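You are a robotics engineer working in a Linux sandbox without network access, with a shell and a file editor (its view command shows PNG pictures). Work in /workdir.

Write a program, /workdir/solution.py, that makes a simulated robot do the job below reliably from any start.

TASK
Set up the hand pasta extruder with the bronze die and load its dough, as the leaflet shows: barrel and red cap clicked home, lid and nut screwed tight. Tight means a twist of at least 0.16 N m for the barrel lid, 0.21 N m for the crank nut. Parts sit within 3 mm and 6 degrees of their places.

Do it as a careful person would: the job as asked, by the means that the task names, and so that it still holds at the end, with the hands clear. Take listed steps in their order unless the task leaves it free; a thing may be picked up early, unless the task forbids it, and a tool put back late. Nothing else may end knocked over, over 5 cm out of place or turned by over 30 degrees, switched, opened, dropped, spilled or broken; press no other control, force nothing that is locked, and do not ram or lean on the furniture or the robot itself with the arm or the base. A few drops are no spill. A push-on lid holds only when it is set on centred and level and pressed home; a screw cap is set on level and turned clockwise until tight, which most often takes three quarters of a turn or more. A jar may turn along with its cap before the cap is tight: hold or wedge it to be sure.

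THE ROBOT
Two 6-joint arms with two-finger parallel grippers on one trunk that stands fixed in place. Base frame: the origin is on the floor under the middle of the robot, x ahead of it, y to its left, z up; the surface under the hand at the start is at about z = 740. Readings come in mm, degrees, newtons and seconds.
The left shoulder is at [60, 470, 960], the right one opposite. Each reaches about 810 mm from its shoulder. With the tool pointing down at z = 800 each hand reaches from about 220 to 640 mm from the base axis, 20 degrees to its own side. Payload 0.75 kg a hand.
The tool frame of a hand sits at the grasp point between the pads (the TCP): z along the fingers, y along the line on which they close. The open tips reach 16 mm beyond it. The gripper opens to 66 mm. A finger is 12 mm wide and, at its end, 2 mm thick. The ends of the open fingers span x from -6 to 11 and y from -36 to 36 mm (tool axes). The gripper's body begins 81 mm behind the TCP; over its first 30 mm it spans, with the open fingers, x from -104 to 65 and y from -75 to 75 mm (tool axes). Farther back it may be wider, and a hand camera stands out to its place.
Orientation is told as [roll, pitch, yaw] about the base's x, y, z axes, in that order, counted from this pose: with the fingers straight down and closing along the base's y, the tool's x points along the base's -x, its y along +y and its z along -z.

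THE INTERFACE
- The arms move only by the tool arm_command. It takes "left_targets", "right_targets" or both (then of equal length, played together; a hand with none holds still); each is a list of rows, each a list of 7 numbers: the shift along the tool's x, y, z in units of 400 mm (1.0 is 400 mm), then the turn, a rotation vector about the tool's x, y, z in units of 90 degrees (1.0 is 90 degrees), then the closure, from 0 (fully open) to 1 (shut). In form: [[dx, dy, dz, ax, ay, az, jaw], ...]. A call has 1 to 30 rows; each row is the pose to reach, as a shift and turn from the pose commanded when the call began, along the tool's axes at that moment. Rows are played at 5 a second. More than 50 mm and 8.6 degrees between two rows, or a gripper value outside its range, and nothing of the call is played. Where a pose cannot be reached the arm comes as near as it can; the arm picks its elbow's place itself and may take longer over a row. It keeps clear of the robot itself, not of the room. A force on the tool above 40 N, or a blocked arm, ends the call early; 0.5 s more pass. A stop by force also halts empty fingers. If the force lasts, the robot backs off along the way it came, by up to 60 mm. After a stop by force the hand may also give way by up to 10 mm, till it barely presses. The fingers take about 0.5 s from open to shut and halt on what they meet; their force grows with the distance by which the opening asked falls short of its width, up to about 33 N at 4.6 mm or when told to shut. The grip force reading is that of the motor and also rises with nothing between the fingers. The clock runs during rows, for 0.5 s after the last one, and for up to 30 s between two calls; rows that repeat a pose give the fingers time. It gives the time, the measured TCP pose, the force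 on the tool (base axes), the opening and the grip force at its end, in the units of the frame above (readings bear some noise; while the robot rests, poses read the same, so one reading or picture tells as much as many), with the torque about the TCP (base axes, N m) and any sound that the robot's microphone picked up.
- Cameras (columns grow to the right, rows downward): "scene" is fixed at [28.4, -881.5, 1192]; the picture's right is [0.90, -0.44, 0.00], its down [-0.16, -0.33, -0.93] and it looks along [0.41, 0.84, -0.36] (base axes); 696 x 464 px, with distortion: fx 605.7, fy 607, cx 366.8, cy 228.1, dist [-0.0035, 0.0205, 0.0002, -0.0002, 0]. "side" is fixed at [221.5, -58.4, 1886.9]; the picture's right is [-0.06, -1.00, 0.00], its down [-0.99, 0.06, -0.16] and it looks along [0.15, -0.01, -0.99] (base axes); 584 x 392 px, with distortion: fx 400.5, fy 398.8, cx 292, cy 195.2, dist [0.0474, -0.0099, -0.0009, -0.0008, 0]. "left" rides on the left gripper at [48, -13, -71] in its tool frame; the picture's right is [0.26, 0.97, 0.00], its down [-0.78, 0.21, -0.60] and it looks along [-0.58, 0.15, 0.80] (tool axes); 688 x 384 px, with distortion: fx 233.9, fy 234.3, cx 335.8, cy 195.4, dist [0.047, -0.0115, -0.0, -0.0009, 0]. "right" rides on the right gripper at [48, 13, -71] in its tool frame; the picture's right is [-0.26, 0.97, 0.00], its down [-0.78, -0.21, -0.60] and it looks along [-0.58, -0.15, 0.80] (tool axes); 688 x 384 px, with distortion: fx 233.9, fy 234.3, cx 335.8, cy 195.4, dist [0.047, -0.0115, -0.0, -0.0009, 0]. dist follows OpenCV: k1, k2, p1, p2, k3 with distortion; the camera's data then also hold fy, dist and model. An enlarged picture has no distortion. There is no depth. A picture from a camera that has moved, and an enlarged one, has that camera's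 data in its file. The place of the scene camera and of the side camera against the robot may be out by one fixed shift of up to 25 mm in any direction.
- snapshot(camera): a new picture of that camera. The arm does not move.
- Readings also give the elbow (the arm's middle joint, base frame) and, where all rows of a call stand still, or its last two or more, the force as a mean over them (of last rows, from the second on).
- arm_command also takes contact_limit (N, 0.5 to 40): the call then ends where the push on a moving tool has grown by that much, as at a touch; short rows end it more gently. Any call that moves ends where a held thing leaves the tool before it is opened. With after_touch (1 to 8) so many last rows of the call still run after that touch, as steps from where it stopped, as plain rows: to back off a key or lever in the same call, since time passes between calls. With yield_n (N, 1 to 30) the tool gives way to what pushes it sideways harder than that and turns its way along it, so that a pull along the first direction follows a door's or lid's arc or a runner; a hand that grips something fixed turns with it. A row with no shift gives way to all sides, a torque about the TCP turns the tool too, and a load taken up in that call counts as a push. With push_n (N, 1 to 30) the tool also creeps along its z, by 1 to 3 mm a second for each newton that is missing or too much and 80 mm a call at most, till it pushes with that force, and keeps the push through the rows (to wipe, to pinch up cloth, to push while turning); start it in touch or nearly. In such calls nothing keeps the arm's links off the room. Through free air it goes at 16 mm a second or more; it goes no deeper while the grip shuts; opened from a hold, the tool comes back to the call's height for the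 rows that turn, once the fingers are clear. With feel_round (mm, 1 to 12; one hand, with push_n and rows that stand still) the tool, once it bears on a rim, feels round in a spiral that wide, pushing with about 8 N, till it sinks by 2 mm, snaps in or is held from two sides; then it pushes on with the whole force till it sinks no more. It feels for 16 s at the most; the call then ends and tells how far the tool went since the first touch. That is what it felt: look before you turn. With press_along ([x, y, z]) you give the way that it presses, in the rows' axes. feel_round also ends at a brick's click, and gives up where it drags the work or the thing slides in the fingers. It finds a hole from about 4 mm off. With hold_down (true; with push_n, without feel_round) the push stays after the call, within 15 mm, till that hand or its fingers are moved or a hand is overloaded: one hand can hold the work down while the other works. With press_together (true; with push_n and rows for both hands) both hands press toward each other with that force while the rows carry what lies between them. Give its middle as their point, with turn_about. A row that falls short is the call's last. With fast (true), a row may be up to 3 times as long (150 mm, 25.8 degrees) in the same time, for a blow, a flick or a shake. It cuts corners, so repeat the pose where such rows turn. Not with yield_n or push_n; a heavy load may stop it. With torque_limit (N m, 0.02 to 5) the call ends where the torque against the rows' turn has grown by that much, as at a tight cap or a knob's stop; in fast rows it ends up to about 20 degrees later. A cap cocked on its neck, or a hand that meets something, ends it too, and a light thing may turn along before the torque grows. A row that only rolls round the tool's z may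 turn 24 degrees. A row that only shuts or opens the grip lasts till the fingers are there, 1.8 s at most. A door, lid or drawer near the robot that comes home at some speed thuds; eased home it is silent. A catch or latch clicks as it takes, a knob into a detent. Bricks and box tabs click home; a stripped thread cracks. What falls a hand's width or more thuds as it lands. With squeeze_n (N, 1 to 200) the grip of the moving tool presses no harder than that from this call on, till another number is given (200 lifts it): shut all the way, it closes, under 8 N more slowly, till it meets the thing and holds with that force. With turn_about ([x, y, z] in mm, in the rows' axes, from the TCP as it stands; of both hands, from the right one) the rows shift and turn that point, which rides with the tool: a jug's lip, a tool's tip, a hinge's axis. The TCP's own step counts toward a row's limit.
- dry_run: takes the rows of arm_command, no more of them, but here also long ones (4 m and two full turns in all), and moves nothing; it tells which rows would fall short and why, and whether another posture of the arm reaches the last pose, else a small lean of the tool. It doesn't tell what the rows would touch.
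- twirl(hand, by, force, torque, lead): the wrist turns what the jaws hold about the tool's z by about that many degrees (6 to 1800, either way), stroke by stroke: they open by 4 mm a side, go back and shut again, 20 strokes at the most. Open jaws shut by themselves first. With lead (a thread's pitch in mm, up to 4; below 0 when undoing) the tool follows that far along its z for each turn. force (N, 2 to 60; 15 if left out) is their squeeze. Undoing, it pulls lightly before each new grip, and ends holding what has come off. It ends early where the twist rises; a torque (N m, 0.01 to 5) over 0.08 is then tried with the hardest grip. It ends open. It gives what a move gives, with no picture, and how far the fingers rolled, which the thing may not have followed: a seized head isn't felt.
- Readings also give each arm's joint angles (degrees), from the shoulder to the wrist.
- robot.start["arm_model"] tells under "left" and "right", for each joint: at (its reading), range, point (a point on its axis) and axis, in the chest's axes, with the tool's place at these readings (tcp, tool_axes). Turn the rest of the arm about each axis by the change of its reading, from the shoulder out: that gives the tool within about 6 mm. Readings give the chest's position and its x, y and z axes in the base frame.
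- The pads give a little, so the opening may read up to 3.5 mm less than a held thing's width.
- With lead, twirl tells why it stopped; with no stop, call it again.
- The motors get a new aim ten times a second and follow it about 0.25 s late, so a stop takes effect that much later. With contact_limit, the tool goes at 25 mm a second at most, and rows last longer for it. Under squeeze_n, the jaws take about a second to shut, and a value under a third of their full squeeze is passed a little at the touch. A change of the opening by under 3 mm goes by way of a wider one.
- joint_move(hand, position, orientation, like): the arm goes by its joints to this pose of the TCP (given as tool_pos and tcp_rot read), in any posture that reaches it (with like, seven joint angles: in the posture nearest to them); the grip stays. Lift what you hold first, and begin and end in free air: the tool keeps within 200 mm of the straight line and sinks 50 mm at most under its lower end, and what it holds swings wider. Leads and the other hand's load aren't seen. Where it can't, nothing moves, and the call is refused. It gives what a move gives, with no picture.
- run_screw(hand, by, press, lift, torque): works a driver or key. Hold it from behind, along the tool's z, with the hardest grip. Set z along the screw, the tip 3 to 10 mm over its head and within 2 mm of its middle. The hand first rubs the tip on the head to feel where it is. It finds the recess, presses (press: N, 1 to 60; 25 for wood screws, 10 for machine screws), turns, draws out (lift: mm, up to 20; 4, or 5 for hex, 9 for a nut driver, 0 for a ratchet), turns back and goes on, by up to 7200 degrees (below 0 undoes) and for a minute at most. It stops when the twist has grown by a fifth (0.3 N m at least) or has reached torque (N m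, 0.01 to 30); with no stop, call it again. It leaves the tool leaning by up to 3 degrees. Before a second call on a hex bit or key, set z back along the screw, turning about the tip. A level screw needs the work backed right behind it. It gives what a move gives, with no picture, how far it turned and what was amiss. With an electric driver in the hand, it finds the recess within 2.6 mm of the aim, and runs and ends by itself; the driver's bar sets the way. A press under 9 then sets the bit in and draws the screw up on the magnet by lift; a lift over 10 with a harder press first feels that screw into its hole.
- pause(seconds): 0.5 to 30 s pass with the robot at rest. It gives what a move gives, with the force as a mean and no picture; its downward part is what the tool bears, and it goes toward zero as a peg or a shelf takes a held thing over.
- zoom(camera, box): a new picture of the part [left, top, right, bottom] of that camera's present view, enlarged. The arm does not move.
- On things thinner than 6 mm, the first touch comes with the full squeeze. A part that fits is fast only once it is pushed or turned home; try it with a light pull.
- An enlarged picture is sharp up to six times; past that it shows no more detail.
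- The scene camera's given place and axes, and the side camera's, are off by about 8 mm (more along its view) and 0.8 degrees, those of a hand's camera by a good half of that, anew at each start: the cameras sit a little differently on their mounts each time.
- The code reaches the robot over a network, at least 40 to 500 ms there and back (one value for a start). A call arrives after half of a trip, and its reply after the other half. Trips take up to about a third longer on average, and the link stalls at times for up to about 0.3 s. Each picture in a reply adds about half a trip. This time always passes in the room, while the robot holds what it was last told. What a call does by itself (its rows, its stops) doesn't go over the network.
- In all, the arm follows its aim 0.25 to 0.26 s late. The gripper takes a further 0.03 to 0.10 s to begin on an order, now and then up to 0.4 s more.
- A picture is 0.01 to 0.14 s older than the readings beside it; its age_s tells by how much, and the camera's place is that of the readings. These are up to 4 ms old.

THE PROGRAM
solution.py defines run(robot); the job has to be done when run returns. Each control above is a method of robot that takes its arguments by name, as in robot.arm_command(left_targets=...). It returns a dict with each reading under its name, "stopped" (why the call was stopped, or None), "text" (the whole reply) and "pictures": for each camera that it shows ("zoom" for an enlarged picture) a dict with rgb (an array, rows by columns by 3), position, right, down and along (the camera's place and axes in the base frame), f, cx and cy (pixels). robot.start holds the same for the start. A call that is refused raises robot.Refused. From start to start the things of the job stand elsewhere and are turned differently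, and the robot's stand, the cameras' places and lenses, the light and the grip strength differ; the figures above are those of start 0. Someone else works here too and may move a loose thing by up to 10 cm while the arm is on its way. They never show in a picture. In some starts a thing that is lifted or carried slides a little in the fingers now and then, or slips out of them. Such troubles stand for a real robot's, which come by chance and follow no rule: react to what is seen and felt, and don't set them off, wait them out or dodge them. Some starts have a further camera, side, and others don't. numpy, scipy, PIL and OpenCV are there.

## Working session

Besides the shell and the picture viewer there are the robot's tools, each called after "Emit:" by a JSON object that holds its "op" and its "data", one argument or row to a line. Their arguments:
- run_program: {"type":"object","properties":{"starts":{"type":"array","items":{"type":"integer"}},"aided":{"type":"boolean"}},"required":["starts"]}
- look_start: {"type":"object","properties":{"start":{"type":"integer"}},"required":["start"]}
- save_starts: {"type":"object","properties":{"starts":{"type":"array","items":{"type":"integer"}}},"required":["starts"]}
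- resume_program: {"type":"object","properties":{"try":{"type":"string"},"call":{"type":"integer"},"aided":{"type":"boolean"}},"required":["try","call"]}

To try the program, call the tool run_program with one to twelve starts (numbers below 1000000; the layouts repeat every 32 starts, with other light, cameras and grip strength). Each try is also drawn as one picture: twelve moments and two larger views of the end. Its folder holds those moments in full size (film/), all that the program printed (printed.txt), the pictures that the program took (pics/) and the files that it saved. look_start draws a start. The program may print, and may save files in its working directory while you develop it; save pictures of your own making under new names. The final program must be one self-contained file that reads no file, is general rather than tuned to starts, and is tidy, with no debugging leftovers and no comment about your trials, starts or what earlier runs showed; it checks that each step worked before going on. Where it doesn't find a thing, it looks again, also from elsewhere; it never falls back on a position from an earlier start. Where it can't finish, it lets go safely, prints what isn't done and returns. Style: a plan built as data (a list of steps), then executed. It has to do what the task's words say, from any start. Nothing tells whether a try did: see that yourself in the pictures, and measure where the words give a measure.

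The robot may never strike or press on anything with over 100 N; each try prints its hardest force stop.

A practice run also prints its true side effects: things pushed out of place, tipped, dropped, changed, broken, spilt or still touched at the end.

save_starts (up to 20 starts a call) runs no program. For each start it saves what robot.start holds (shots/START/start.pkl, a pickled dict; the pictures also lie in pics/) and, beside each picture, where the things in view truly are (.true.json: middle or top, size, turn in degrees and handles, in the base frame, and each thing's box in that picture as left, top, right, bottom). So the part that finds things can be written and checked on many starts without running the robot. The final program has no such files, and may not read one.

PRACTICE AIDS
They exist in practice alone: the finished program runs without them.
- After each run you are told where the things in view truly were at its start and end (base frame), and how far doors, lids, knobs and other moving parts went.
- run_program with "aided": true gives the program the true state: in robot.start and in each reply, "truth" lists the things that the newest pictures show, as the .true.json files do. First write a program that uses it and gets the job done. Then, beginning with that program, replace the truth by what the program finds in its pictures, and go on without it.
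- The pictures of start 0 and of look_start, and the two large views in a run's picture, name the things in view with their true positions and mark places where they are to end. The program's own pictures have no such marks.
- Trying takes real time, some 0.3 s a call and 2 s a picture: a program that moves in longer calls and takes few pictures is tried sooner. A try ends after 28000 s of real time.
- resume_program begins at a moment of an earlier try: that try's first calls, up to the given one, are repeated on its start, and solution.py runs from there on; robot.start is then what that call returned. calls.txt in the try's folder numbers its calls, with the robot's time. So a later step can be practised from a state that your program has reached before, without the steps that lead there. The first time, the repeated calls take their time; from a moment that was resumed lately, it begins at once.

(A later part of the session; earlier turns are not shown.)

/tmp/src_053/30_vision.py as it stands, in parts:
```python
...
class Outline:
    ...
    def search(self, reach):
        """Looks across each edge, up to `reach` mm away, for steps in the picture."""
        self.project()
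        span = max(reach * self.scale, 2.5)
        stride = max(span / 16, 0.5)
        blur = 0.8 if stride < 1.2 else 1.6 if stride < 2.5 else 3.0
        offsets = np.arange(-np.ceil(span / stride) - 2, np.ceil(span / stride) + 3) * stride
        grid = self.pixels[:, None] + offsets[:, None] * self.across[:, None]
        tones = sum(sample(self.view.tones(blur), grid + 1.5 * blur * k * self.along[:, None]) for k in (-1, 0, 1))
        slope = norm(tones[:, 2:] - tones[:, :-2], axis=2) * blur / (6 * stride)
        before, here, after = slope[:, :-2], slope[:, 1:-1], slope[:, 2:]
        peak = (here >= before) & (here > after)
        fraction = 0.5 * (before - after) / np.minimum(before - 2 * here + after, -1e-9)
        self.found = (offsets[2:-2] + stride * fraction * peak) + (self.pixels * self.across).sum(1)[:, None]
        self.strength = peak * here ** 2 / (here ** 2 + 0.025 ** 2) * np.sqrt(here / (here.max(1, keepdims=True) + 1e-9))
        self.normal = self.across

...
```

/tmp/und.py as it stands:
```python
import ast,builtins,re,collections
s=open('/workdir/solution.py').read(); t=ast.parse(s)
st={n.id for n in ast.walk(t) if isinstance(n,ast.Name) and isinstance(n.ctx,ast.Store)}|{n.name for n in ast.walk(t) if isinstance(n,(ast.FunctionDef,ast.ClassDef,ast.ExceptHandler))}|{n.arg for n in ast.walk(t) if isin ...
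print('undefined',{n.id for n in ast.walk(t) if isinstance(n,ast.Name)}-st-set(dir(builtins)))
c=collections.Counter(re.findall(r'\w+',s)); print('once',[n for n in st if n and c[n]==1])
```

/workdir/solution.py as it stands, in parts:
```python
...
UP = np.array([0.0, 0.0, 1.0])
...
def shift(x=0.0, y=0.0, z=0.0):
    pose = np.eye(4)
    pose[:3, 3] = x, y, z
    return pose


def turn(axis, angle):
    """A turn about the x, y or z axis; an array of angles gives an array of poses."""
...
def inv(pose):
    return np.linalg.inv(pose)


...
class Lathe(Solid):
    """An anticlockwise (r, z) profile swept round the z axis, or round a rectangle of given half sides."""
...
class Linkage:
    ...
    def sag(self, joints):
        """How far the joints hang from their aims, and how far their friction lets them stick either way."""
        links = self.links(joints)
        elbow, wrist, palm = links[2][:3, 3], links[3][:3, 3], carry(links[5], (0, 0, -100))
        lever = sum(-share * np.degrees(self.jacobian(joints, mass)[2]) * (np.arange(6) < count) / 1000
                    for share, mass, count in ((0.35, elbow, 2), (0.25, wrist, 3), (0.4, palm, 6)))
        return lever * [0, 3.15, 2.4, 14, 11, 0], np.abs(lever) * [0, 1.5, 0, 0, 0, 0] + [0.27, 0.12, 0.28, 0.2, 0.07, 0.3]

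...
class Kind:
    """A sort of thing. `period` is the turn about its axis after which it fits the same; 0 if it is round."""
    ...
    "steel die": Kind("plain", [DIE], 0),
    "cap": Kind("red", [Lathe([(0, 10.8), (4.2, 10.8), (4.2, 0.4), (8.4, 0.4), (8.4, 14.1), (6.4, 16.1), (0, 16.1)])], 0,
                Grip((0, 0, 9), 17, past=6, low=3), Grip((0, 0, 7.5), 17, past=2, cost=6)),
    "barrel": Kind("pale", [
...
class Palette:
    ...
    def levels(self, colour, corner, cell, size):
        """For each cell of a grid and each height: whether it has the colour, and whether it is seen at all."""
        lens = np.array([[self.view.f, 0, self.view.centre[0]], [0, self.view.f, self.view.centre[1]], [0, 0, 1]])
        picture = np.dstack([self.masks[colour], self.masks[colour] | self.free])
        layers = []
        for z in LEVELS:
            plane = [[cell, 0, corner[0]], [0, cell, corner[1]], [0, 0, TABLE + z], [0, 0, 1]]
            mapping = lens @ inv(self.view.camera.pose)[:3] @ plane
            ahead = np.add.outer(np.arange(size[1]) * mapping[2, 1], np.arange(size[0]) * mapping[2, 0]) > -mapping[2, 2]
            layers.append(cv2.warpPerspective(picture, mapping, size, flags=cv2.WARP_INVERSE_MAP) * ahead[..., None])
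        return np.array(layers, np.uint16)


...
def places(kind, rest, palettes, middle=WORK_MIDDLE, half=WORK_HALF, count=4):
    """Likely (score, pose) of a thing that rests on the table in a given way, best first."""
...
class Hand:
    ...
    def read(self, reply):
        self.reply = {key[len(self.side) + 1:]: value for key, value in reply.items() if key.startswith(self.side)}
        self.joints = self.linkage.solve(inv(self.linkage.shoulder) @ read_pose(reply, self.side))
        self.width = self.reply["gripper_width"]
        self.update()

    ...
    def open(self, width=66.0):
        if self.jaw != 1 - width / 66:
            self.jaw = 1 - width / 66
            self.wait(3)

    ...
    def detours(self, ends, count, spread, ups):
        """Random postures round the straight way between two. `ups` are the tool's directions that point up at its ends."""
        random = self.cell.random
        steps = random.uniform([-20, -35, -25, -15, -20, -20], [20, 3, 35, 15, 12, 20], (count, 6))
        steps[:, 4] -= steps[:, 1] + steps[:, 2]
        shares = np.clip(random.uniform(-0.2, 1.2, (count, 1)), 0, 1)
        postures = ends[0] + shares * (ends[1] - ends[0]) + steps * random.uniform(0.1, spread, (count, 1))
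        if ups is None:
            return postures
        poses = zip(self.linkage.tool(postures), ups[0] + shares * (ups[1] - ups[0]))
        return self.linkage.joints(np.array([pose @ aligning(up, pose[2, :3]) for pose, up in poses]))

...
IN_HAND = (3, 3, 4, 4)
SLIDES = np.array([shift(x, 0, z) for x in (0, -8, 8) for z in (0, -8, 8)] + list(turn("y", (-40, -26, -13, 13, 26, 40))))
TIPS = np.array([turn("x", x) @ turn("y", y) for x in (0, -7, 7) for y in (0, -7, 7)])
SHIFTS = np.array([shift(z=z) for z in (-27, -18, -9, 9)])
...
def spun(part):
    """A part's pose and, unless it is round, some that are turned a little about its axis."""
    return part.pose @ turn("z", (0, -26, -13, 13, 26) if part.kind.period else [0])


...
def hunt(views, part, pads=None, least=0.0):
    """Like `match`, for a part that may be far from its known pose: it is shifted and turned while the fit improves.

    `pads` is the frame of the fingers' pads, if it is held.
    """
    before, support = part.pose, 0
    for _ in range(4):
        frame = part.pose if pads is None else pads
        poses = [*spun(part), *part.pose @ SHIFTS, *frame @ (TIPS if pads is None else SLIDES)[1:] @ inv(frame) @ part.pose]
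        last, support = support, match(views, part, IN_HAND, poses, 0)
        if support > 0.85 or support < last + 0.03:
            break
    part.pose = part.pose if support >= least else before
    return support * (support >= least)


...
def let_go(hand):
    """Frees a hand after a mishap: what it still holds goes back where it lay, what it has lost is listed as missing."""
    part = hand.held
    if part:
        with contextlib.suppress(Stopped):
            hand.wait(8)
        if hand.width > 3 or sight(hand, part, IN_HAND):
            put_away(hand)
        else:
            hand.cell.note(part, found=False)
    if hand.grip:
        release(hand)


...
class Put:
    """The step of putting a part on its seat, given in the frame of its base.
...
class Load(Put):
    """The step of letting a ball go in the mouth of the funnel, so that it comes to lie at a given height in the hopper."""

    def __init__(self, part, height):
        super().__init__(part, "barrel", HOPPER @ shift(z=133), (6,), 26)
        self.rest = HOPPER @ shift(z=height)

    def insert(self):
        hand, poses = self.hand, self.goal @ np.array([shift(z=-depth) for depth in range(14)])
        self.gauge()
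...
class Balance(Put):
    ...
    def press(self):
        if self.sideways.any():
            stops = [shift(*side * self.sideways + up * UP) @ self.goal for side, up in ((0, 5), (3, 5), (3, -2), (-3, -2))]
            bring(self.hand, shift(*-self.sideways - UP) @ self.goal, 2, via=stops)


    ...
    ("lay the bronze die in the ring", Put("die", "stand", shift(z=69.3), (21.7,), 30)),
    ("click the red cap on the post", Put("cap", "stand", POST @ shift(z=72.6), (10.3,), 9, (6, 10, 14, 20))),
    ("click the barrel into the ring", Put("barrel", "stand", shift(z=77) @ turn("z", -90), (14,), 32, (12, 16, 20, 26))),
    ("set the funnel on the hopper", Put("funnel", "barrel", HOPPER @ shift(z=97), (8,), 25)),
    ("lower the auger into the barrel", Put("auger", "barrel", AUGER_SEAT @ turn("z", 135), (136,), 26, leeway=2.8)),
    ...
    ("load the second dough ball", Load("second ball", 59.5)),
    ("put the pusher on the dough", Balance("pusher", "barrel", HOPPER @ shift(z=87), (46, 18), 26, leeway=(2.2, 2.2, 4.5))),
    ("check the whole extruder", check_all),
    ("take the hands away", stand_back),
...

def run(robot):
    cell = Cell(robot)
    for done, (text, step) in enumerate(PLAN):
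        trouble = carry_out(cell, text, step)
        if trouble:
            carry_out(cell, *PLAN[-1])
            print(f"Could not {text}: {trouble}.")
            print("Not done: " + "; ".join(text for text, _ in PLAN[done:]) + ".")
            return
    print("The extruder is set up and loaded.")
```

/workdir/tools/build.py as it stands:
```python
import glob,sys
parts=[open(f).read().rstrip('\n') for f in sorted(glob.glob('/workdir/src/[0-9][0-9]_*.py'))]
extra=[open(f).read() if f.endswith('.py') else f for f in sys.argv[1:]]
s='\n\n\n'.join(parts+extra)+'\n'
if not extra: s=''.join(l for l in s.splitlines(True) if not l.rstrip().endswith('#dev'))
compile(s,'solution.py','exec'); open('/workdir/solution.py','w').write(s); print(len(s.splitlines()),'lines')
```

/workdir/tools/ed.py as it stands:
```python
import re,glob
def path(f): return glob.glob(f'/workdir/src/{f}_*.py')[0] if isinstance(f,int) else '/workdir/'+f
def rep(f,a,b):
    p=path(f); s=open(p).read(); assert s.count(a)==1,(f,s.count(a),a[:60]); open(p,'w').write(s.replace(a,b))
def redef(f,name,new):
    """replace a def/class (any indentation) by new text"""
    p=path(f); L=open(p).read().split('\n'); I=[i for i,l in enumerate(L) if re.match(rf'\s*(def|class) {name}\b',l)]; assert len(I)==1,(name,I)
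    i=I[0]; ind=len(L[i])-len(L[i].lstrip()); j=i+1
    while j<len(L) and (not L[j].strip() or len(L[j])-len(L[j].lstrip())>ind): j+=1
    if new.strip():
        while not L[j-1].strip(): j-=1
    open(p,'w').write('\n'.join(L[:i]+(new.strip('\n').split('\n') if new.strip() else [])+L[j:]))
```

```bash
cd /workdir; export OMP_NUM_THREADS=1; cat > /tmp/e.py <<'E'
exec(open('tools/ed.py').read())
rep(30,'''        self.strength = peak * here ** 2 / (here ** 2 + 0.025 ** 2) * np.sqrt(here / (here.max(1, keepdims=True) + 1e-9))''','''        strongest = here.max(1, keepdims=True) + 1e-9
        self.strength = peak * here ** 2 / (here ** 2 + 0.025 ** 2) * np.sqrt(here / strongest)''')
rep(40,'''        return lever * [0, 3.15, 2.4, 14, 11, 0], np.abs(lever) * [0, 1.5, 0, 0, 0, 0] + [0.27, 0.12, 0.28, 0.2, 0.07, 0.3]''','''        stick = np.abs(lever) * [0, 1.5, 0, 0, 0, 0] + [0.27, 0.12, 0.28, 0.2, 0.07, 0.3]
        return lever * [0, 3.15, 2.4, 14, 11, 0], stick''')
rep(50,'''    "cap": Kind("red", [Lathe(''','''    "cap": Kind("red", [
        Lathe(''')
rep(55,'''            ahead = np.add.outer(np.arange(size[1]) * mapping[2, 1], np.arange(size[0]) * mapping[2, 0]) > -mapping[2, 2]''','''            ahead = np.arange(size[1])[:, None] * mapping[2, 1] + np.arange(size[0]) * mapping[2, 0] > -mapping[2, 2]''')
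rep(60,'''"""Random postures round the straight way between two. `ups` are the tool's directions that point up at its ends."""''','''"""Random postures round the straight way between two ends, at which the tool's directions `ups` point up."""''')
rep(75,'''+ list(turn("y", (-40, -26, -13, 13, 26, 40))))''','''+ [*turn("y", (-40, -26, -13, 13, 26, 40))])''')
rep(75,'''        poses = [*spun(part), *part.pose @ SHIFTS, *frame @ (TIPS if pads is None else SLIDES)[1:] @ inv(frame) @ part.pose]''','''        poses = [*spun(part), *part.pose @ SHIFTS, *frame @ slips[1:] @ inv(frame) @ part.pose]''')
rep(75,'''        frame = part.pose if pads is None else pads
''','''        frame, slips = (part.pose, TIPS) if pads is None else (pads, SLIDES)
''')
rep(80,'''what it still holds goes back where it lay, what''','''what it still holds is put away, what''')
rep(85,'''"""The step of letting a ball go in the mouth of the funnel, so that it comes to lie at a given height in the hopper."""''','''"""The step of letting a ball go in the funnel's mouth, so that it comes to lie at a given height in the hopper."""''')
rep(85,'''            stops = [shift(*side * self.sideways + up * UP) @ self.goal for side, up in ((0, 5), (3, 5), (3, -2), (-3, -2))]''','''            stops = [shift(*side * self.sideways + up * UP) @ self.goal
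                     for side, up in ((0, 5), (3, 5), (3, -2), (-3, -2))]''')
rep(90,'''Put("barrel", "stand", shift(z=77) @ turn("z", -90), (14,), 32, (12, 16, 20, 26))),''','''Put("barrel", "stand", shift(z=77) @ turn("z", -90), (14,), 32,
                                           forces=(12, 16, 20, 26))),''')
rep(90,'''(10.3,), 9, (6, 10, 14, 20))''','''(10.3,), 9, forces=(6, 10, 14, 20))''')
rep(90,'''(46, 18), 26, leeway=(2.2, 2.2, 4.5))),''','''(46, 18), 26,
                                            leeway=(2.2, 2.2, 4.5))),''')
E
python3 /tmp/e.py; grep -n "strongest" src/30_vision.py; python3 tools/build.py; awk 'length>120{print FNR": "$0}' solution.py; python3 /tmp/und.py; tools/dryall 7 26 | cut -c1-300; grep -nE "#|\"\"\"" solution.py | grep -iE "trial|earlier|run[s ]|start [0-9]|practice|truth|debug|layout" ; rm -rf /tmp/src_054; cp -r src /tmp/src_054; cp solution.py /tmp/final_054.py
```

```text
138:        strongest = here.max(1, keepdims=True) + 1e-9
139:        self.strength = peak * here ** 2 / (here ** 2 + 0.025 ** 2) * np.sqrt(here / strongest)
2720 lines
1630:         found = [choice for rest in rests for choice in places(kind, rest, self.palettes, self.middle, self.half, count)]
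undefined set()
once ['__getitem__']
FileNotFoundError: [Errno 2] No such file or directory: '/workdir/shots/26/start.pkl'
L7 ring[521   0] 1384s cpu92 | OUT: 16s | stand_the_barrel_upright: HIT right/lid -2 in straighten | secondball:2x 22s | pusher:2x
Traceback (most recent call last):
  File "/workdir/tools/dry.py", line 59, in offline
  File "/workdir/tools/dry.py", line 64, in play
  File "/workdir/tools/dry.py", line 88, in <module>
  File "<string>", line 26, in __init__
    cell=Cell(Still(s)); cell.floor=TABLE; cell.things=things_of(s); r=np.random.default_rng(s+int(os.environ.get('SEED',0))*100)
103:    """The first and last index of each run of true values."""
2400:    """The step of screwing the lid down, stroke by stroke. It runs freely for about `run` degrees."""
```

```bash
cd /workdir; export OMP_NUM_THREADS=1; cat > /tmp/e.py <<'E'
exec(open('tools/ed.py').read())
rep(75,'found = [choice for rest in rests for choice in places(','found = [place for rest in rests for place in places(')
rep(90,'''def run(robot):
''','''def run(robot):
    cv2.setNumThreads(1)
''')
E
python3 /tmp/e.py; python3 tools/build.py; awk 'length>120{print FNR": "$0}' solution.py; python3 /tmp/und.py; tail -45 solution.py; grep -n "#dev" src/*.py | grep -v "^\S* *log(" | cut -c1-130; rm -rf /tmp/src_054; cp -r src /tmp/src_054; cp solution.py /tmp/final_054.py
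```

```text
2721 lines
undefined set()
once ['__getitem__']
    ("load the second dough ball", Load("second ball", 59.5)),
    ("put the pusher on the dough", Balance("pusher", "barrel", HOPPER @ shift(z=87), (46, 18), 26,
                                            leeway=(2.2, 2.2, 4.5))),
    ("check the whole extruder", check_all),
    ("take the hands away", stand_back),
]
ATTEMPTS = 10
MISHAPS = (Trouble, ValueError, IndexError, cv2.error)    # the last three: a reckoning failed on odd data


def free_hands(cell):
    for hand in cell.hands * 3:
        with contextlib.suppress(*MISHAPS):
            let_go(hand)


def carry_out(cell, text, step):
    """Does a step, starting it anew after each mishap. Returns the last trouble if it never works."""
    cell.heard = ""
    for hand in cell.hands:
        hand.tried.clear()
    for _ in range(ATTEMPTS):
        try:
            for hand in cell.hands:
                let_go(hand)
            step(cell)
            return None
        except MISHAPS as trouble:
            last = trouble
            print(f"While trying to {text}: {trouble}.")
            free_hands(cell)
    return last


def run(robot):
    cv2.setNumThreads(1)
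    cell = Cell(robot)
    for done, (text, step) in enumerate(PLAN):
        trouble = carry_out(cell, text, step)
        if trouble:
            carry_out(cell, *PLAN[-1])
            print(f"Could not {text}: {trouble}.")
            print("Not done: " + "; ".join(text for text, _ in PLAN[done:]) + ".")
            return
    print("The extruder is set up and loaded.")
src/60_hand.py:132:        q0 = self.joints  #dev
src/60_hand.py:134:        record('moves', (self.side, q0, path[-6:], len(path), ways[-1], aims[-1], rests[-1], self.joints, self.
src/75_parts_finding.py:51:    part.pose = pose; log('  sight', part.name, gap(before, part.pose), support, len(poses), len(views)
src/85_fitting.py:22:    start = part.pose  #dev
src/87_checking.py:17:        if later > 4: log('walled', part.name, now, later)  #dev
src/90_plan.py:54:            mishap(cell, trouble)  #dev
src/90_plan.py:65:        save(cell, text)  #dev
```

Emit:
{"op": "run_program", "data": {
  "starts": [97,98,100,101,102,104,105,107,111,112]
}}

```text
start 97: the program ran to its end; ended at 2709 s after 971 calls; force stops 0; side effects: none; picture: runs/054_start97/film.png
truly, at the start (base frame, mm): small floured pan middle [367.0, 241.0, 750.0], turned -83.0 degrees; swing wire arm middle [384.0, 404.0, 751.0], turned 96.0 degrees; bronze rigatoni die middle [290.0, -289.0, 751.0], turned -156.0 degrees; hopper funnel middle [316.0, 81.0, 758.0], turned 20.0 degrees; feed auger middle [565.0, -166.0, 834.0], turned 164.0 degrees; extruder crank middle [379.0, -301.0, 751.0], turned -88.0 degrees; firm dough ball middle [535.0, 171.0, 754.0], turned -15.0 degrees; firm dough ball middle [635.0, -12.0, 754.0], turned 21.0 degrees; loop pusher middle [495.0, 443.0, 786.0], turned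 113.0 degrees; post cap middle [617.0, -128.0, 748.0], turned 83.0 degrees; extruder barrel middle [522.0, -519.0, 766.0], turned -129.0 degrees; barrel lid middle [605.0, -318.0, 755.0], turned 31.0 degrees; crank nut middle [357.0, -200.0, 749.0], turned 29.0 degrees; steel spaghetti die middle [306.0, -115.0, 751.0], turned -90.0 degrees; extruder stand middle [481.0, 6.0, 785.0], turned -90.0 degrees; drying block middle [495.0, -323.0, 750.0], turned -94.0 degrees
truly, at the end (base frame, mm): small floured pan middle [462.0, -1.0, 764.0], turned -90.0 degrees; swing wire arm middle [409.0, 116.0, 801.0], turned 166.0 degrees; bronze rigatoni die middle [471.0, 1.0, 820.0], turned 162.0 degrees; hopper funnel middle [470.0, -64.0, 932.0], turned -21.0 degrees; feed auger middle [471.0, 0.0, 925.0], turned 169.0 degrees; extruder crank middle [473.0, 45.0, 1018.0], turned 87.0 degrees; firm dough ball middle [470.0, -63.0, 861.0], turned 72.0 degrees; firm dough ball middle [469.0, -63.0, 890.0], turned 100.0 degrees; loop pusher middle [471.0, -63.0, 951.0], turned 88.0 degrees; post cap middle [471.0, 88.0, 821.0], turned 108.0 degrees; extruder barrel middle [471.0, -27.0, 892.0], turned -91.0 degrees; barrel lid middle [471.0, 0.0, 970.0], turned 90.0 degrees; crank nut middle [471.0, 2.0, 1017.0], turned -138.0 degrees; drying block middle [495.0, -323.0, 750.0], turned -94.0 degrees
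While trying to click the barrel into the ring: stopped in row 11 (right hand): the held thing left the tool; the commanded pose is now the measured one.
While trying to put the pusher on the dough: the pusher is not on its seat.
While trying to put the pusher on the dough: the pusher is not on its seat.
The extruder is set up and loaded.

start 98: the program ran to its end; ended at 2411 s after 975 calls; force stops 0; side effects: none; picture: runs/054_start98/film.png
truly, at the start (base frame, mm): small floured pan middle [348.0, 285.0, 750.0], turned -85.0 degrees; swing wire arm middle [348.0, 537.0, 751.0], turned 21.0 degrees; bronze rigatoni die middle [310.0, -129.0, 751.0], turned 92.0 degrees; hopper funnel middle [574.0, 291.0, 758.0], turned -11.0 degrees; feed auger middle [517.0, -45.0, 834.0], turned -23.0 degrees; extruder crank middle [401.0, -144.0, 751.0], turned -93.0 degrees; firm dough ball middle [446.0, 383.0, 754.0], turned 76.0 degrees; firm dough ball middle [674.0, 394.0, 754.0], turned -126.0 degrees; loop pusher middle [279.0, 422.0, 786.0], turned 153.0 degrees; post cap middle [501.0, 260.0, 748.0], turned 165.0 degrees; extruder barrel middle [482.0, -298.0, 815.0], turned 90.0 degrees; barrel lid middle [320.0, 163.0, 755.0], turned 158.0 degrees; crank nut middle [292.0, -214.0, 749.0], turned 46.0 degrees; steel spaghetti die middle [306.0, -15.0, 751.0], turned -90.0 degrees; dough board middle [521.0, 415.0, 744.0], turned -90.0 degrees; extruder stand middle [481.0, 106.0, 785.0], turned -90.0 degrees
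truly, at the end (base frame, mm): small floured pan middle [462.0, 99.0, 764.0], turned -90.0 degrees; swing wire arm middle [409.0, 216.0, 801.0], turned 166.0 degrees; bronze rigatoni die middle [471.0, 99.0, 820.0], turned 113.0 degrees; hopper funnel middle [470.0, 35.0, 932.0], turned -64.0 degrees; feed auger middle [471.0, 99.0, 925.0], turned -97.0 degrees; extruder crank middle [471.0, 142.0, 1019.0], turned 91.0 degrees; firm dough ball middle [468.0, 36.0, 861.0], turned -93.0 degrees; firm dough ball middle [472.0, 35.0, 889.0], turned -71.0 degrees; loop pusher middle [471.0, 36.0, 950.0], turned -92.0 degrees; post cap middle [471.0, 188.0, 821.0], turned 180.0 degrees; extruder barrel middle [471.0, 72.0, 892.0], turned -91.0 degrees; barrel lid middle [472.0, 98.0, 970.0], turned -163.0 degrees; crank nut middle [471.0, 99.0, 1017.0], turned -44.0 degrees; dough board middle [521.0, 415.0, 744.0], turned -90.0 degrees
While trying to put the pusher on the dough: the pusher is not on its seat.
The extruder is set up and loaded.

start 100: the program ran to its end; ended at 1147 s after 472 calls; force stops 0; side effects: none; picture: runs/054_start100/film.png
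truly, at the start (base frame, mm): small floured pan middle [393.0, 225.0, 750.0], turned -123.0 degrees; swing wire arm middle [417.0, 354.0, 751.0], turned 180.0 degrees; bronze rigatoni die middle [371.0, -216.0, 751.0], turned 11.0 degrees; hopper funnel middle [343.0, -16.0, 758.0], turned 25.0 degrees; feed auger middle [347.0, -334.0, 834.0], turned -139.0 degrees; extruder crank middle [457.0, -327.0, 751.0], turned -73.0 degrees; firm dough ball middle [699.0, 234.0, 754.0], turned -99.0 degrees; firm dough ball middle [494.0, 469.0, 754.0], turned 7.0 degrees; loop pusher middle [595.0, 201.0, 786.0], turned -82.0 degrees; post cap middle [402.0, 98.0, 748.0], turned 117.0 degrees; extruder barrel middle [654.0, -182.0, 815.0], turned 82.0 degrees; barrel lid middle [454.0, -189.0, 755.0], turned -74.0 degrees; crank nut middle [613.0, -420.0, 749.0], turned -91.0 degrees; steel spaghetti die middle [356.0, -115.0, 751.0], turned -90.0 degrees; extruder stand middle [531.0, 6.0, 785.0], turned -90.0 degrees; drying block middle [581.0, -275.0, 750.0], turned -90.0 degrees
truly, at the end (base frame, mm): small floured pan middle [512.0, 0.0, 764.0], turned -90.0 degrees; swing wire arm middle [458.0, 114.0, 801.0], turned 168.0 degrees; bronze rigatoni die middle [521.0, 0.0, 820.0], turned 56.0 degrees; hopper funnel middle [550.0, -187.0, 767.0], turned -3.0 degrees; feed auger middle [648.0, -126.0, 768.0], turned -180.0 degrees; extruder crank middle [703.0, -320.0, 751.0], turned -40.0 degrees; firm dough ball middle [699.0, 234.0, 754.0], turned -99.0 degrees; firm dough ball middle [494.0, 469.0, 754.0], turned 7.0 degrees; loop pusher middle [595.0, 201.0, 786.0], turned -82.0 degrees; post cap middle [521.0, 88.0, 821.0], turned -66.0 degrees; extruder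 barrel middle [620.0, -110.0, 772.0], turned -180.0 degrees; barrel lid middle [647.0, -188.0, 769.0], turned 3.0 degrees; crank nut middle [613.0, -420.0, 749.0], turned -91.0 degrees
While trying to put the crank on the auger: the right arm does not reach.
While trying to put the crank on the auger: there is no way to grip the crank.
While trying to put the crank on the auger: there is no way to grip the crank.
While trying to put the crank on the auger: there is no way to grip the crank.
While trying to put the crank on the auger: there is no way to grip the crank.
While trying to put the crank on the auger: there is no way to grip the crank.
While trying to put the crank on the auger: there is no way to grip the crank.
While trying to put the crank on the auger: there is no way to grip the crank.
While trying to put the crank on the auger: there is no way to grip the crank.
While trying to put the crank on the auger: there is no way to grip the crank.
Could not put the crank on the auger: there is no way to grip the crank.
Not done: put the crank on the auger; set the nut on the auger; screw the nut tight; turn the crank and the wire arm to their places; stand the barrel upright; load the first dough ball; load the second dough ball; put the pusher on the dough; check the whole extruder; take the hands away.

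start 101: the program ran to its end; ended at 2491 s after 951 calls; force stops 0; side effects: none; picture: runs/054_start101/film.png
truly, at the start (base frame, mm): small floured pan middle [305.0, 146.0, 750.0], turned 3.0 degrees; swing wire arm middle [363.0, 387.0, 751.0], turned -175.0 degrees; bronze rigatoni die middle [328.0, -186.0, 751.0], turned 86.0 degrees; hopper funnel middle [529.0, 190.0, 758.0], turned -77.0 degrees; feed auger middle [420.0, -417.0, 834.0], turned -65.0 degrees; extruder crank middle [428.0, -253.0, 751.0], turned -72.0 degrees; firm dough ball middle [450.0, 191.0, 754.0], turned 155.0 degrees; firm dough ball middle [316.0, 299.0, 754.0], turned -140.0 degrees; loop pusher middle [621.0, 347.0, 786.0], turned 180.0 degrees; post cap middle [462.0, -157.0, 748.0], turned -81.0 degrees; extruder barrel middle [673.0, -287.0, 815.0], turned -50.0 degrees; barrel lid middle [311.0, -318.0, 755.0], turned -148.0 degrees; crank nut middle [339.0, -20.0, 749.0], turned -146.0 degrees; steel spaghetti die middle [306.0, -115.0, 751.0], turned -90.0 degrees; extruder stand middle [481.0, 6.0, 785.0], turned -90.0 degrees; drying block middle [531.0, -275.0, 750.0], turned -90.0 degrees
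truly, at the end (base frame, mm): small floured pan middle [463.0, 0.0, 764.0], turned -90.0 degrees; swing wire arm middle [410.0, 117.0, 801.0], turned 165.0 degrees; bronze rigatoni die middle [471.0, 0.0, 820.0], turned 93.0 degrees; hopper funnel middle [471.0, -65.0, 932.0], turned -66.0 degrees; feed auger middle [470.0, 0.0, 925.0], turned 175.0 degrees; extruder crank middle [467.0, 44.0, 1018.0], turned 94.0 degrees; firm dough ball middle [472.0, -65.0, 861.0], turned -90.0 degrees; firm dough ball middle [473.0, -65.0, 890.0], turned 148.0 degrees; loop pusher middle [471.0, -65.0, 950.0], turned 90.0 degrees; post cap middle [471.0, 88.0, 821.0], turned -156.0 degrees; extruder barrel middle [471.0, -27.0, 892.0], turned -90.0 degrees; barrel lid middle [470.0, -1.0, 970.0], turned 128.0 degrees; crank nut middle [470.0, 1.0, 1017.0], turned 45.0 degrees
While trying to click the barrel into the ring: stopped in row 12 (right hand): the held thing left the tool; the commanded pose is now the measured one.
While trying to load the second dough ball: stopped in row 12 (left hand): the held thing left the tool; the commanded pose is now the measured one.
The extruder is set up and loaded.

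start 102: the program ran to its end; ended at 3626 s after 1178 calls; force stops 0; side effects: hp crank on the floor; hp crank was dropped, not set down; picture: runs/054_start102/film.png
truly, at the start (base frame, mm): small floured pan middle [380.0, 230.0, 750.0], turned -79.0 degrees; swing wire arm middle [371.0, 399.0, 751.0], turned -124.0 degrees; bronze rigatoni die middle [337.0, 37.0, 751.0], turned -150.0 degrees; hopper funnel middle [729.0, 267.0, 758.0], turned 65.0 degrees; feed auger middle [623.0, -17.0, 834.0], turned 116.0 degrees; extruder crank middle [312.0, -288.0, 751.0], turned -76.0 degrees; firm dough ball middle [615.0, 109.0, 754.0], turned 140.0 degrees; firm dough ball middle [653.0, 225.0, 754.0], turned -90.0 degrees; loop pusher middle [579.0, 449.0, 786.0], turned -26.0 degrees; post cap middle [271.0, 191.0, 748.0], turned 83.0 degrees; extruder barrel middle [443.0, -482.0, 766.0], turned 144.0 degrees; barrel lid middle [420.0, -218.0, 755.0], turned -4.0 degrees; crank nut middle [411.0, -343.0, 749.0], turned 13.0 degrees; steel spaghetti die middle [306.0, -115.0, 751.0], turned -90.0 degrees; extruder stand middle [481.0, 6.0, 785.0], turned -90.0 degrees; drying block middle [534.0, -287.0, 750.0], turned -96.0 degrees
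truly, at the end (base frame, mm): small floured pan middle [463.0, -1.0, 764.0], turned -90.0 degrees; swing wire arm middle [409.0, 116.0, 801.0], turned 166.0 degrees; bronze rigatoni die middle [471.0, -1.0, 820.0], turned -140.0 degrees; hopper funnel middle [479.0, -79.0, 926.0], turned -1.0 degrees; feed auger middle [478.0, -16.0, 925.0], turned 127.0 degrees; extruder crank middle [315.0, 138.0, 11.0], turned -151.0 degrees; firm dough ball middle [615.0, 109.0, 754.0], turned 140.0 degrees; firm dough ball middle [653.0, 225.0, 754.0], turned -90.0 degrees; loop pusher middle [579.0, 449.0, 786.0], turned -26.0 degrees; post cap middle [471.0, 88.0, 821.0], turned -2.0 degrees; extruder barrel middle [476.0, -38.0, 892.0], turned -90.0 degrees; barrel lid middle [482.0, -23.0, 973.0], turned -80.0 degrees; crank nut middle [411.0, -343.0, 749.0], turned 13.0 degrees
While trying to put the crank on the auger: stopped in row 10 (right hand): the held thing left the tool; the commanded pose is now the measured one.
While trying to put the crank on the auger: the right arm does not reach.
While trying to put the crank on the auger: the crank is not on its seat.
While trying to put the crank on the auger: the crank is not on its seat.
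While trying to put the crank on the auger: the crank is not on its seat.
While trying to put the crank on the auger: the crank is not on its seat.
While trying to put the crank on the auger: the crank is not on its seat.
While trying to put the crank on the auger: the crank is not found.
While trying to put the crank on the auger: the crank is not found.
While trying to put the crank on the auger: the crank is not found.
Could not put the crank on the auger: the crank is not found.
Not done: put the crank on the auger; set the nut on the auger; screw the nut tight; turn the crank and the wire arm to their places; stand the barrel upright; load the first dough ball; load the second dough ball; put the pusher on the dough; check the whole extruder; take the hands away.

start 104: the program ran to its end; ended at 2464 s after 987 calls; force stops 0; side effects: none; picture: runs/054_start104/film.png
truly, at the start (base frame, mm): small floured pan middle [422.0, 169.0, 750.0], turned 133.0 degrees; swing wire arm middle [577.0, 384.0, 751.0], turned -9.0 degrees; bronze rigatoni die middle [385.0, -336.0, 751.0], turned 169.0 degrees; hopper funnel middle [717.0, 237.0, 758.0], turned -113.0 degrees; feed auger middle [688.0, 109.0, 834.0], turned 48.0 degrees; extruder crank middle [486.0, -377.0, 751.0], turned -77.0 degrees; firm dough ball middle [554.0, 146.0, 754.0], turned 122.0 degrees; firm dough ball middle [409.0, -21.0, 754.0], turned -86.0 degrees; loop pusher middle [519.0, 303.0, 786.0], turned 149.0 degrees; post cap middle [357.0, -33.0, 748.0], turned -142.0 degrees; extruder barrel middle [689.0, -330.0, 815.0], turned 166.0 degrees; barrel lid middle [521.0, -218.0, 755.0], turned -143.0 degrees; crank nut middle [398.0, -82.0, 749.0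], turned -154.0 degrees; steel spaghetti die middle [406.0, -165.0, 751.0], turned -90.0 degrees; extruder stand middle [581.0, -44.0, 785.0], turned -90.0 degrees; dough board middle [621.0, 265.0, 744.0], turned -90.0 degrees
truly, at the end (base frame, mm): small floured pan middle [563.0, -51.0, 764.0], turned 90.0 degrees; swing wire arm middle [509.0, 67.0, 801.0], turned 165.0 degrees; bronze rigatoni die middle [570.0, -50.0, 820.0], turned -101.0 degrees; hopper funnel middle [571.0, -116.0, 932.0], turned -58.0 degrees; feed auger middle [570.0, -50.0, 925.0], turned -8.0 degrees; extruder crank middle [570.0, -6.0, 1018.0], turned 90.0 degrees; firm dough ball middle [571.0, -115.0, 861.0], turned 38.0 degrees; firm dough ball middle [573.0, -114.0, 890.0], turned -174.0 degrees; loop pusher middle [572.0, -115.0, 950.0], turned -89.0 degrees; post cap middle [571.0, 38.0, 821.0], turned -112.0 degrees; extruder barrel middle [571.0, -77.0, 892.0], turned -89.0 degrees; barrel lid middle [570.0, -51.0, 970.0], turned -65.0 degrees; crank nut middle [570.0, -49.0, 1017.0], turned 46.0 degrees
The extruder is set up and loaded.

start 105: the program ran to its end; ended at 2422 s after 880 calls; force stops 0; side effects: none; picture: runs/054_start105/film.png
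truly, at the start (base frame, mm): small floured pan middle [359.0, 157.0, 750.0], turned 113.0 degrees; swing wire arm middle [357.0, 334.0, 751.0], turned 5.0 degrees; bronze rigatoni die middle [294.0, -259.0, 751.0], turned -21.0 degrees; hopper funnel middle [301.0, -64.0, 758.0], turned 133.0 degrees; feed auger middle [595.0, -207.0, 834.0], turned 84.0 degrees; extruder crank middle [425.0, -365.0, 751.0], turned -111.0 degrees; firm dough ball middle [584.0, 116.0, 754.0], turned 13.0 degrees; firm dough ball middle [529.0, 378.0, 754.0], turned 93.0 degrees; loop pusher middle [432.0, 477.0, 786.0], turned 70.0 degrees; post cap middle [391.0, -243.0, 748.0], turned -82.0 degrees; extruder barrel middle [631.0, -452.0, 815.0], turned 135.0 degrees; barrel lid middle [367.0, -524.0, 755.0], turned -119.0 degrees; crank nut middle [291.0, -360.0, 749.0], turned 24.0 degrees; steel spaghetti die middle [306.0, -165.0, 751.0], turned -90.0 degrees; extruder stand middle [481.0, -44.0, 785.0], turned -90.0 degrees; drying block middle [574.0, -371.0, 750.0], turned -68.0 degrees
truly, at the end (base frame, mm): small floured pan middle [462.0, -50.0, 764.0], turned -90.0 degrees; swing wire arm middle [409.0, 66.0, 801.0], turned 166.0 degrees; bronze rigatoni die middle [471.0, -51.0, 820.0], turned -12.0 degrees; hopper funnel middle [470.0, -115.0, 932.0], turned -168.0 degrees; feed auger middle [472.0, -50.0, 925.0], turned 82.0 degrees; extruder crank middle [472.0, -6.0, 1018.0], turned 91.0 degrees; firm dough ball middle [471.0, -114.0, 890.0], turned 3.0 degrees; firm dough ball middle [470.0, -115.0, 861.0], turned 28.0 degrees; loop pusher middle [471.0, -114.0, 951.0], turned -92.0 degrees; post cap middle [471.0, 38.0, 821.0], turned -6.0 degrees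; extruder barrel middle [471.0, -77.0, 892.0], turned -91.0 degrees; barrel lid middle [471.0, -50.0, 970.0], turned 20.0 degrees; crank nut middle [472.0, -49.0, 1017.0], turned -90.0 degrees
While trying to put the pusher on the dough: the pusher is not on its seat.
The extruder is set up and loaded.

start 107: the program ran to its end; ended at 3162 s after 1142 calls; force stops 0; side effects: none; picture: runs/054_start107/film.png
truly, at the start (base frame, mm): small floured pan middle [436.0, 243.0, 750.0], turned -100.0 degrees; swing wire arm middle [524.0, 562.0, 751.0], turned 167.0 degrees; bronze rigatoni die middle [416.0, 26.0, 751.0], turned -53.0 degrees; hopper funnel middle [411.0, 396.0, 758.0], turned 8.0 degrees; feed auger middle [725.0, -145.0, 834.0], turned -61.0 degrees; extruder crank middle [502.0, -269.0, 751.0], turned -70.0 degrees; firm dough ball middle [553.0, 435.0, 755.0], turned 45.0 degrees; firm dough ball middle [386.0, 144.0, 754.0], turned 159.0 degrees; loop pusher middle [660.0, 286.0, 786.0], turned -164.0 degrees; post cap middle [682.0, 210.0, 748.0], turned 82.0 degrees; extruder barrel middle [583.0, -420.0, 815.0], turned -176.0 degrees; barrel lid middle [517.0, -148.0, 755.0], turned 178.0 degrees; crank nut middle [366.0, -346.0, 749.0], turned 141.0 degrees; steel spaghetti die middle [406.0, -65.0, 751.0], turned -90.0 degrees; extruder stand middle [581.0, 56.0, 785.0], turned -90.0 degrees
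truly, at the end (base frame, mm): small floured pan middle [564.0, 49.0, 764.0], turned 90.0 degrees; swing wire arm middle [509.0, 166.0, 801.0], turned 166.0 degrees; bronze rigatoni die middle [571.0, 50.0, 820.0], turned -44.0 degrees; hopper funnel middle [565.0, -14.0, 933.0], turned -60.0 degrees; feed auger middle [567.0, 48.0, 926.0], turned -12.0 degrees; extruder crank middle [566.0, 91.0, 1019.0], turned 86.0 degrees; firm dough ball middle [553.0, 435.0, 755.0], turned 45.0 degrees; firm dough ball middle [386.0, 144.0, 754.0], turned 159.0 degrees; loop pusher middle [660.0, 286.0, 786.0], turned -164.0 degrees; post cap middle [571.0, 138.0, 821.0], turned 26.0 degrees; extruder barrel middle [568.0, 23.0, 893.0], turned -91.0 degrees; barrel lid middle [565.0, 49.0, 971.0], turned -123.0 degrees; crank nut middle [564.0, 48.0, 1017.0], turned 86.0 degrees
While trying to turn the crank and the wire arm to their places: the crank is not made out.
While trying to turn the crank and the wire arm to their places: the crank is not made out.
While trying to turn the crank and the wire arm to their places: the crank is not made out.
While trying to turn the crank and the wire arm to their places: the crank is not made out.
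While trying to turn the crank and the wire arm to their places: the crank is not made out.
While trying to turn the crank and the wire arm to their places: the crank is not made out.
While trying to turn the crank and the wire arm to their places: the crank is not made out.
While trying to turn the crank and the wire arm to their places: the crank is not made out.
While trying to turn the crank and the wire arm to their places: the crank is not made out.
While trying to turn the crank and the wire arm to their places: the crank is not made out.
Could not turn the crank and the wire arm to their places: the crank is not made out.
Not done: turn the crank and the wire arm to their places; stand the barrel upright; load the first dough ball; load the second dough ball; put the pusher on the dough; check the whole extruder; take the hands away.

start 111: the program ran to its end; ended at 2537 s after 1039 calls; force stops 0; side effects: none; picture: runs/054_start111/film.png
truly, at the start (base frame, mm): small floured pan middle [367.0, 431.0, 750.0], turned -77.0 degrees; swing wire arm middle [443.0, 544.0, 751.0], turned 5.0 degrees; bronze rigatoni die middle [346.0, 89.0, 751.0], turned 174.0 degrees; hopper funnel middle [575.0, 280.0, 758.0], turned 65.0 degrees; feed auger middle [622.0, -56.0, 834.0], turned -5.0 degrees; extruder crank middle [419.0, -152.0, 751.0], turned -73.0 degrees; firm dough ball middle [377.0, 249.0, 754.0], turned -8.0 degrees; firm dough ball middle [495.0, 370.0, 754.0], turned -170.0 degrees; loop pusher middle [651.0, 415.0, 786.0], turned -126.0 degrees; post cap middle [521.0, -40.0, 748.0], turned 81.0 degrees; extruder barrel middle [554.0, -255.0, 821.0], turned -92.0 degrees; barrel lid middle [318.0, -116.0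, 755.0], turned 101.0 degrees; crank nut middle [653.0, -238.0, 749.0], turned -76.0 degrees; steel spaghetti die middle [356.0, -15.0, 751.0], turned -90.0 degrees; drying block middle [556.0, -184.0, 750.0], turned -92.0 degrees; extruder stand middle [531.0, 106.0, 785.0], turned -90.0 degrees
truly, at the end (base frame, mm): small floured pan middle [513.0, 100.0, 764.0], turned 90.0 degrees; swing wire arm middle [459.0, 217.0, 801.0], turned 165.0 degrees; bronze rigatoni die middle [521.0, 100.0, 820.0], turned -171.0 degrees; hopper funnel middle [520.0, 35.0, 931.0], turned 27.0 degrees; feed auger middle [521.0, 99.0, 925.0], turned -6.0 degrees; extruder crank middle [519.0, 142.0, 1019.0], turned 92.0 degrees; firm dough ball middle [522.0, 35.0, 889.0], turned -77.0 degrees; firm dough ball middle [521.0, 34.0, 861.0], turned -36.0 degrees; loop pusher middle [520.0, 35.0, 950.0], turned -91.0 degrees; post cap middle [521.0, 188.0, 821.0], turned 16.0 degrees; extruder barrel middle [521.0, 72.0, 892.0], turned -90.0 degrees; barrel lid middle [521.0, 98.0, 970.0], turned 73.0 degrees; crank nut middle [521.0, 99.0, 1017.0], turned -177.0 degrees
The extruder is set up and loaded.

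start 112: the program ran to its end; ended at 2918 s after 1104 calls; force stops 0; side effects: none; picture: runs/054_start112/film.png
truly, at the start (base frame, mm): small floured pan middle [480.0, 299.0, 750.0], turned -71.0 degrees; swing wire arm middle [505.0, 539.0, 751.0], turned 19.0 degrees; bronze rigatoni die middle [377.0, -166.0, 751.0], turned 58.0 degrees; hopper funnel middle [422.0, 68.0, 758.0], turned -125.0 degrees; feed auger middle [703.0, -107.0, 834.0], turned -105.0 degrees; extruder crank middle [532.0, -275.0, 751.0], turned -86.0 degrees; firm dough ball middle [404.0, 157.0, 754.0], turned -159.0 degrees; firm dough ball middle [689.0, 213.0, 754.0], turned -102.0 degrees; loop pusher middle [756.0, 378.0, 786.0], turned 46.0 degrees; post cap middle [420.0, -5.0, 748.0], turned 162.0 degrees; extruder barrel middle [731.0, -342.0, 815.0], turned 49.0 degrees; barrel lid middle [484.0, -172.0, 755.0], turned -86.0 degrees; crank nut middle [614.0, -363.0, 749.0], turned 90.0 degrees; steel spaghetti die middle [406.0, -65.0, 751.0], turned -90.0 degrees; extruder stand middle [581.0, 56.0, 785.0], turned -90.0 degrees; dough board middle [621.0, 365.0, 744.0], turned -90.0 degrees
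truly, at the end (base frame, mm): small floured pan middle [563.0, 48.0, 764.0], turned 90.0 degrees; swing wire arm middle [510.0, 168.0, 801.0], turned 164.0 degrees; bronze rigatoni die middle [571.0, 49.0, 820.0], turned 78.0 degrees; hopper funnel middle [568.0, -13.0, 932.0], turned 89.0 degrees; feed auger middle [571.0, 50.0, 925.0], turned -100.0 degrees; extruder crank middle [571.0, 95.0, 1018.0], turned 89.0 degrees; firm dough ball middle [569.0, -13.0, 862.0], turned 175.0 degrees; firm dough ball middle [569.0, -16.0, 892.0], turned -103.0 degrees; loop pusher middle [568.0, -14.0, 953.0], turned 88.0 degrees; post cap middle [571.0, 138.0, 821.0], turned -161.0 degrees; extruder barrel middle [570.0, 23.0, 892.0], turned -91.0 degrees; barrel lid middle [570.0, 50.0, 970.0], turned 23.0 degrees; crank nut middle [570.0, 52.0, 1017.0], turned -176.0 degrees
While trying to click the barrel into the ring: the barrel is not on its seat.
While trying to put the pusher on the dough: the pusher is not on its seat.
The extruder is set up and loaded.
```

```bash
cd /workdir; ls runs | tail -12; ls runs/054_start100; cat runs/054_start100/printed.txt; cat runs/054_start102/printed.txt; cat runs/054_start107/printed.txt
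```

```text
053_start91
053_start93
054_start100
054_start101
054_start102
054_start104
054_start105
054_start107
054_start111
054_start112
054_start97
054_start98
calls.txt
film
film.png
pics
printed.txt
solution.py
While trying to put the crank on the auger: the right arm does not reach.
While trying to put the crank on the auger: there is no way to grip the crank.
While trying to put the crank on the auger: there is no way to grip the crank.
While trying to put the crank on the auger: there is no way to grip the crank.
While trying to put the crank on the auger: there is no way to grip the crank.
While trying to put the crank on the auger: there is no way to grip the crank.
While trying to put the crank on the auger: there is no way to grip the crank.
While trying to put the crank on the auger: there is no way to grip the crank.
While trying to put the crank on the auger: there is no way to grip the crank.
While trying to put the crank on the auger: there is no way to grip the crank.
Could not put the crank on the auger: there is no way to grip the crank.
Not done: put the crank on the auger; set the nut on the auger; screw the nut tight; turn the crank and the wire arm to their places; stand the barrel upright; load the first dough ball; load the second dough ball; put the pusher on the dough; check the whole extruder; take the hands away.
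While trying to put the crank on the auger: stopped in row 10 (right hand): the held thing left the tool; the commanded pose is now the measured one.
While trying to put the crank on the auger: the right arm does not reach.
While trying to put the crank on the auger: the crank is not on its seat.
While trying to put the crank on the auger: the crank is not on its seat.
While trying to put the crank on the auger: the crank is not on its seat.
While trying to put the crank on the auger: the crank is not on its seat.
While trying to put the crank on the auger: the crank is not on its seat.
While trying to put the crank on the auger: the crank is not found.
While trying to put the crank on the auger: the crank is not found.
While trying to put the crank on the auger: the crank is not found.
Could not put the crank on the auger: the crank is not found.
Not done: put the crank on the auger; set the nut on the auger; screw the nut tight; turn the crank and the wire arm to their places; stand the barrel upright; load the first dough ball; load the second dough ball; put the pusher on the dough; check the whole extruder; take the hands away.
While trying to turn the crank and the wire arm to their places: the crank is not made out.
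While trying to turn the crank and the wire arm to their places: the crank is not made out.
While trying to turn the crank and the wire arm to their places: the crank is not made out.
While trying to turn the crank and the wire arm to their places: the crank is not made out.
While trying to turn the crank and the wire arm to their places: the crank is not made out.
While trying to turn the crank and the wire arm to their places: the crank is not made out.
While trying to turn the crank and the wire arm to their places: the crank is not made out.
While trying to turn the crank and the wire arm to their places: the crank is not made out.
While trying to turn the crank and the wire arm to their places: the crank is not made out.
While trying to turn the crank and the wire arm to their places: the crank is not made out.
Could not turn the crank and the wire arm to their places: the crank is not made out.
Not done: turn the crank and the wire arm to their places; stand the barrel upright; load the first dough ball; load the second dough ball; put the pusher on the dough; check the whole extruder; take the hands away.
```

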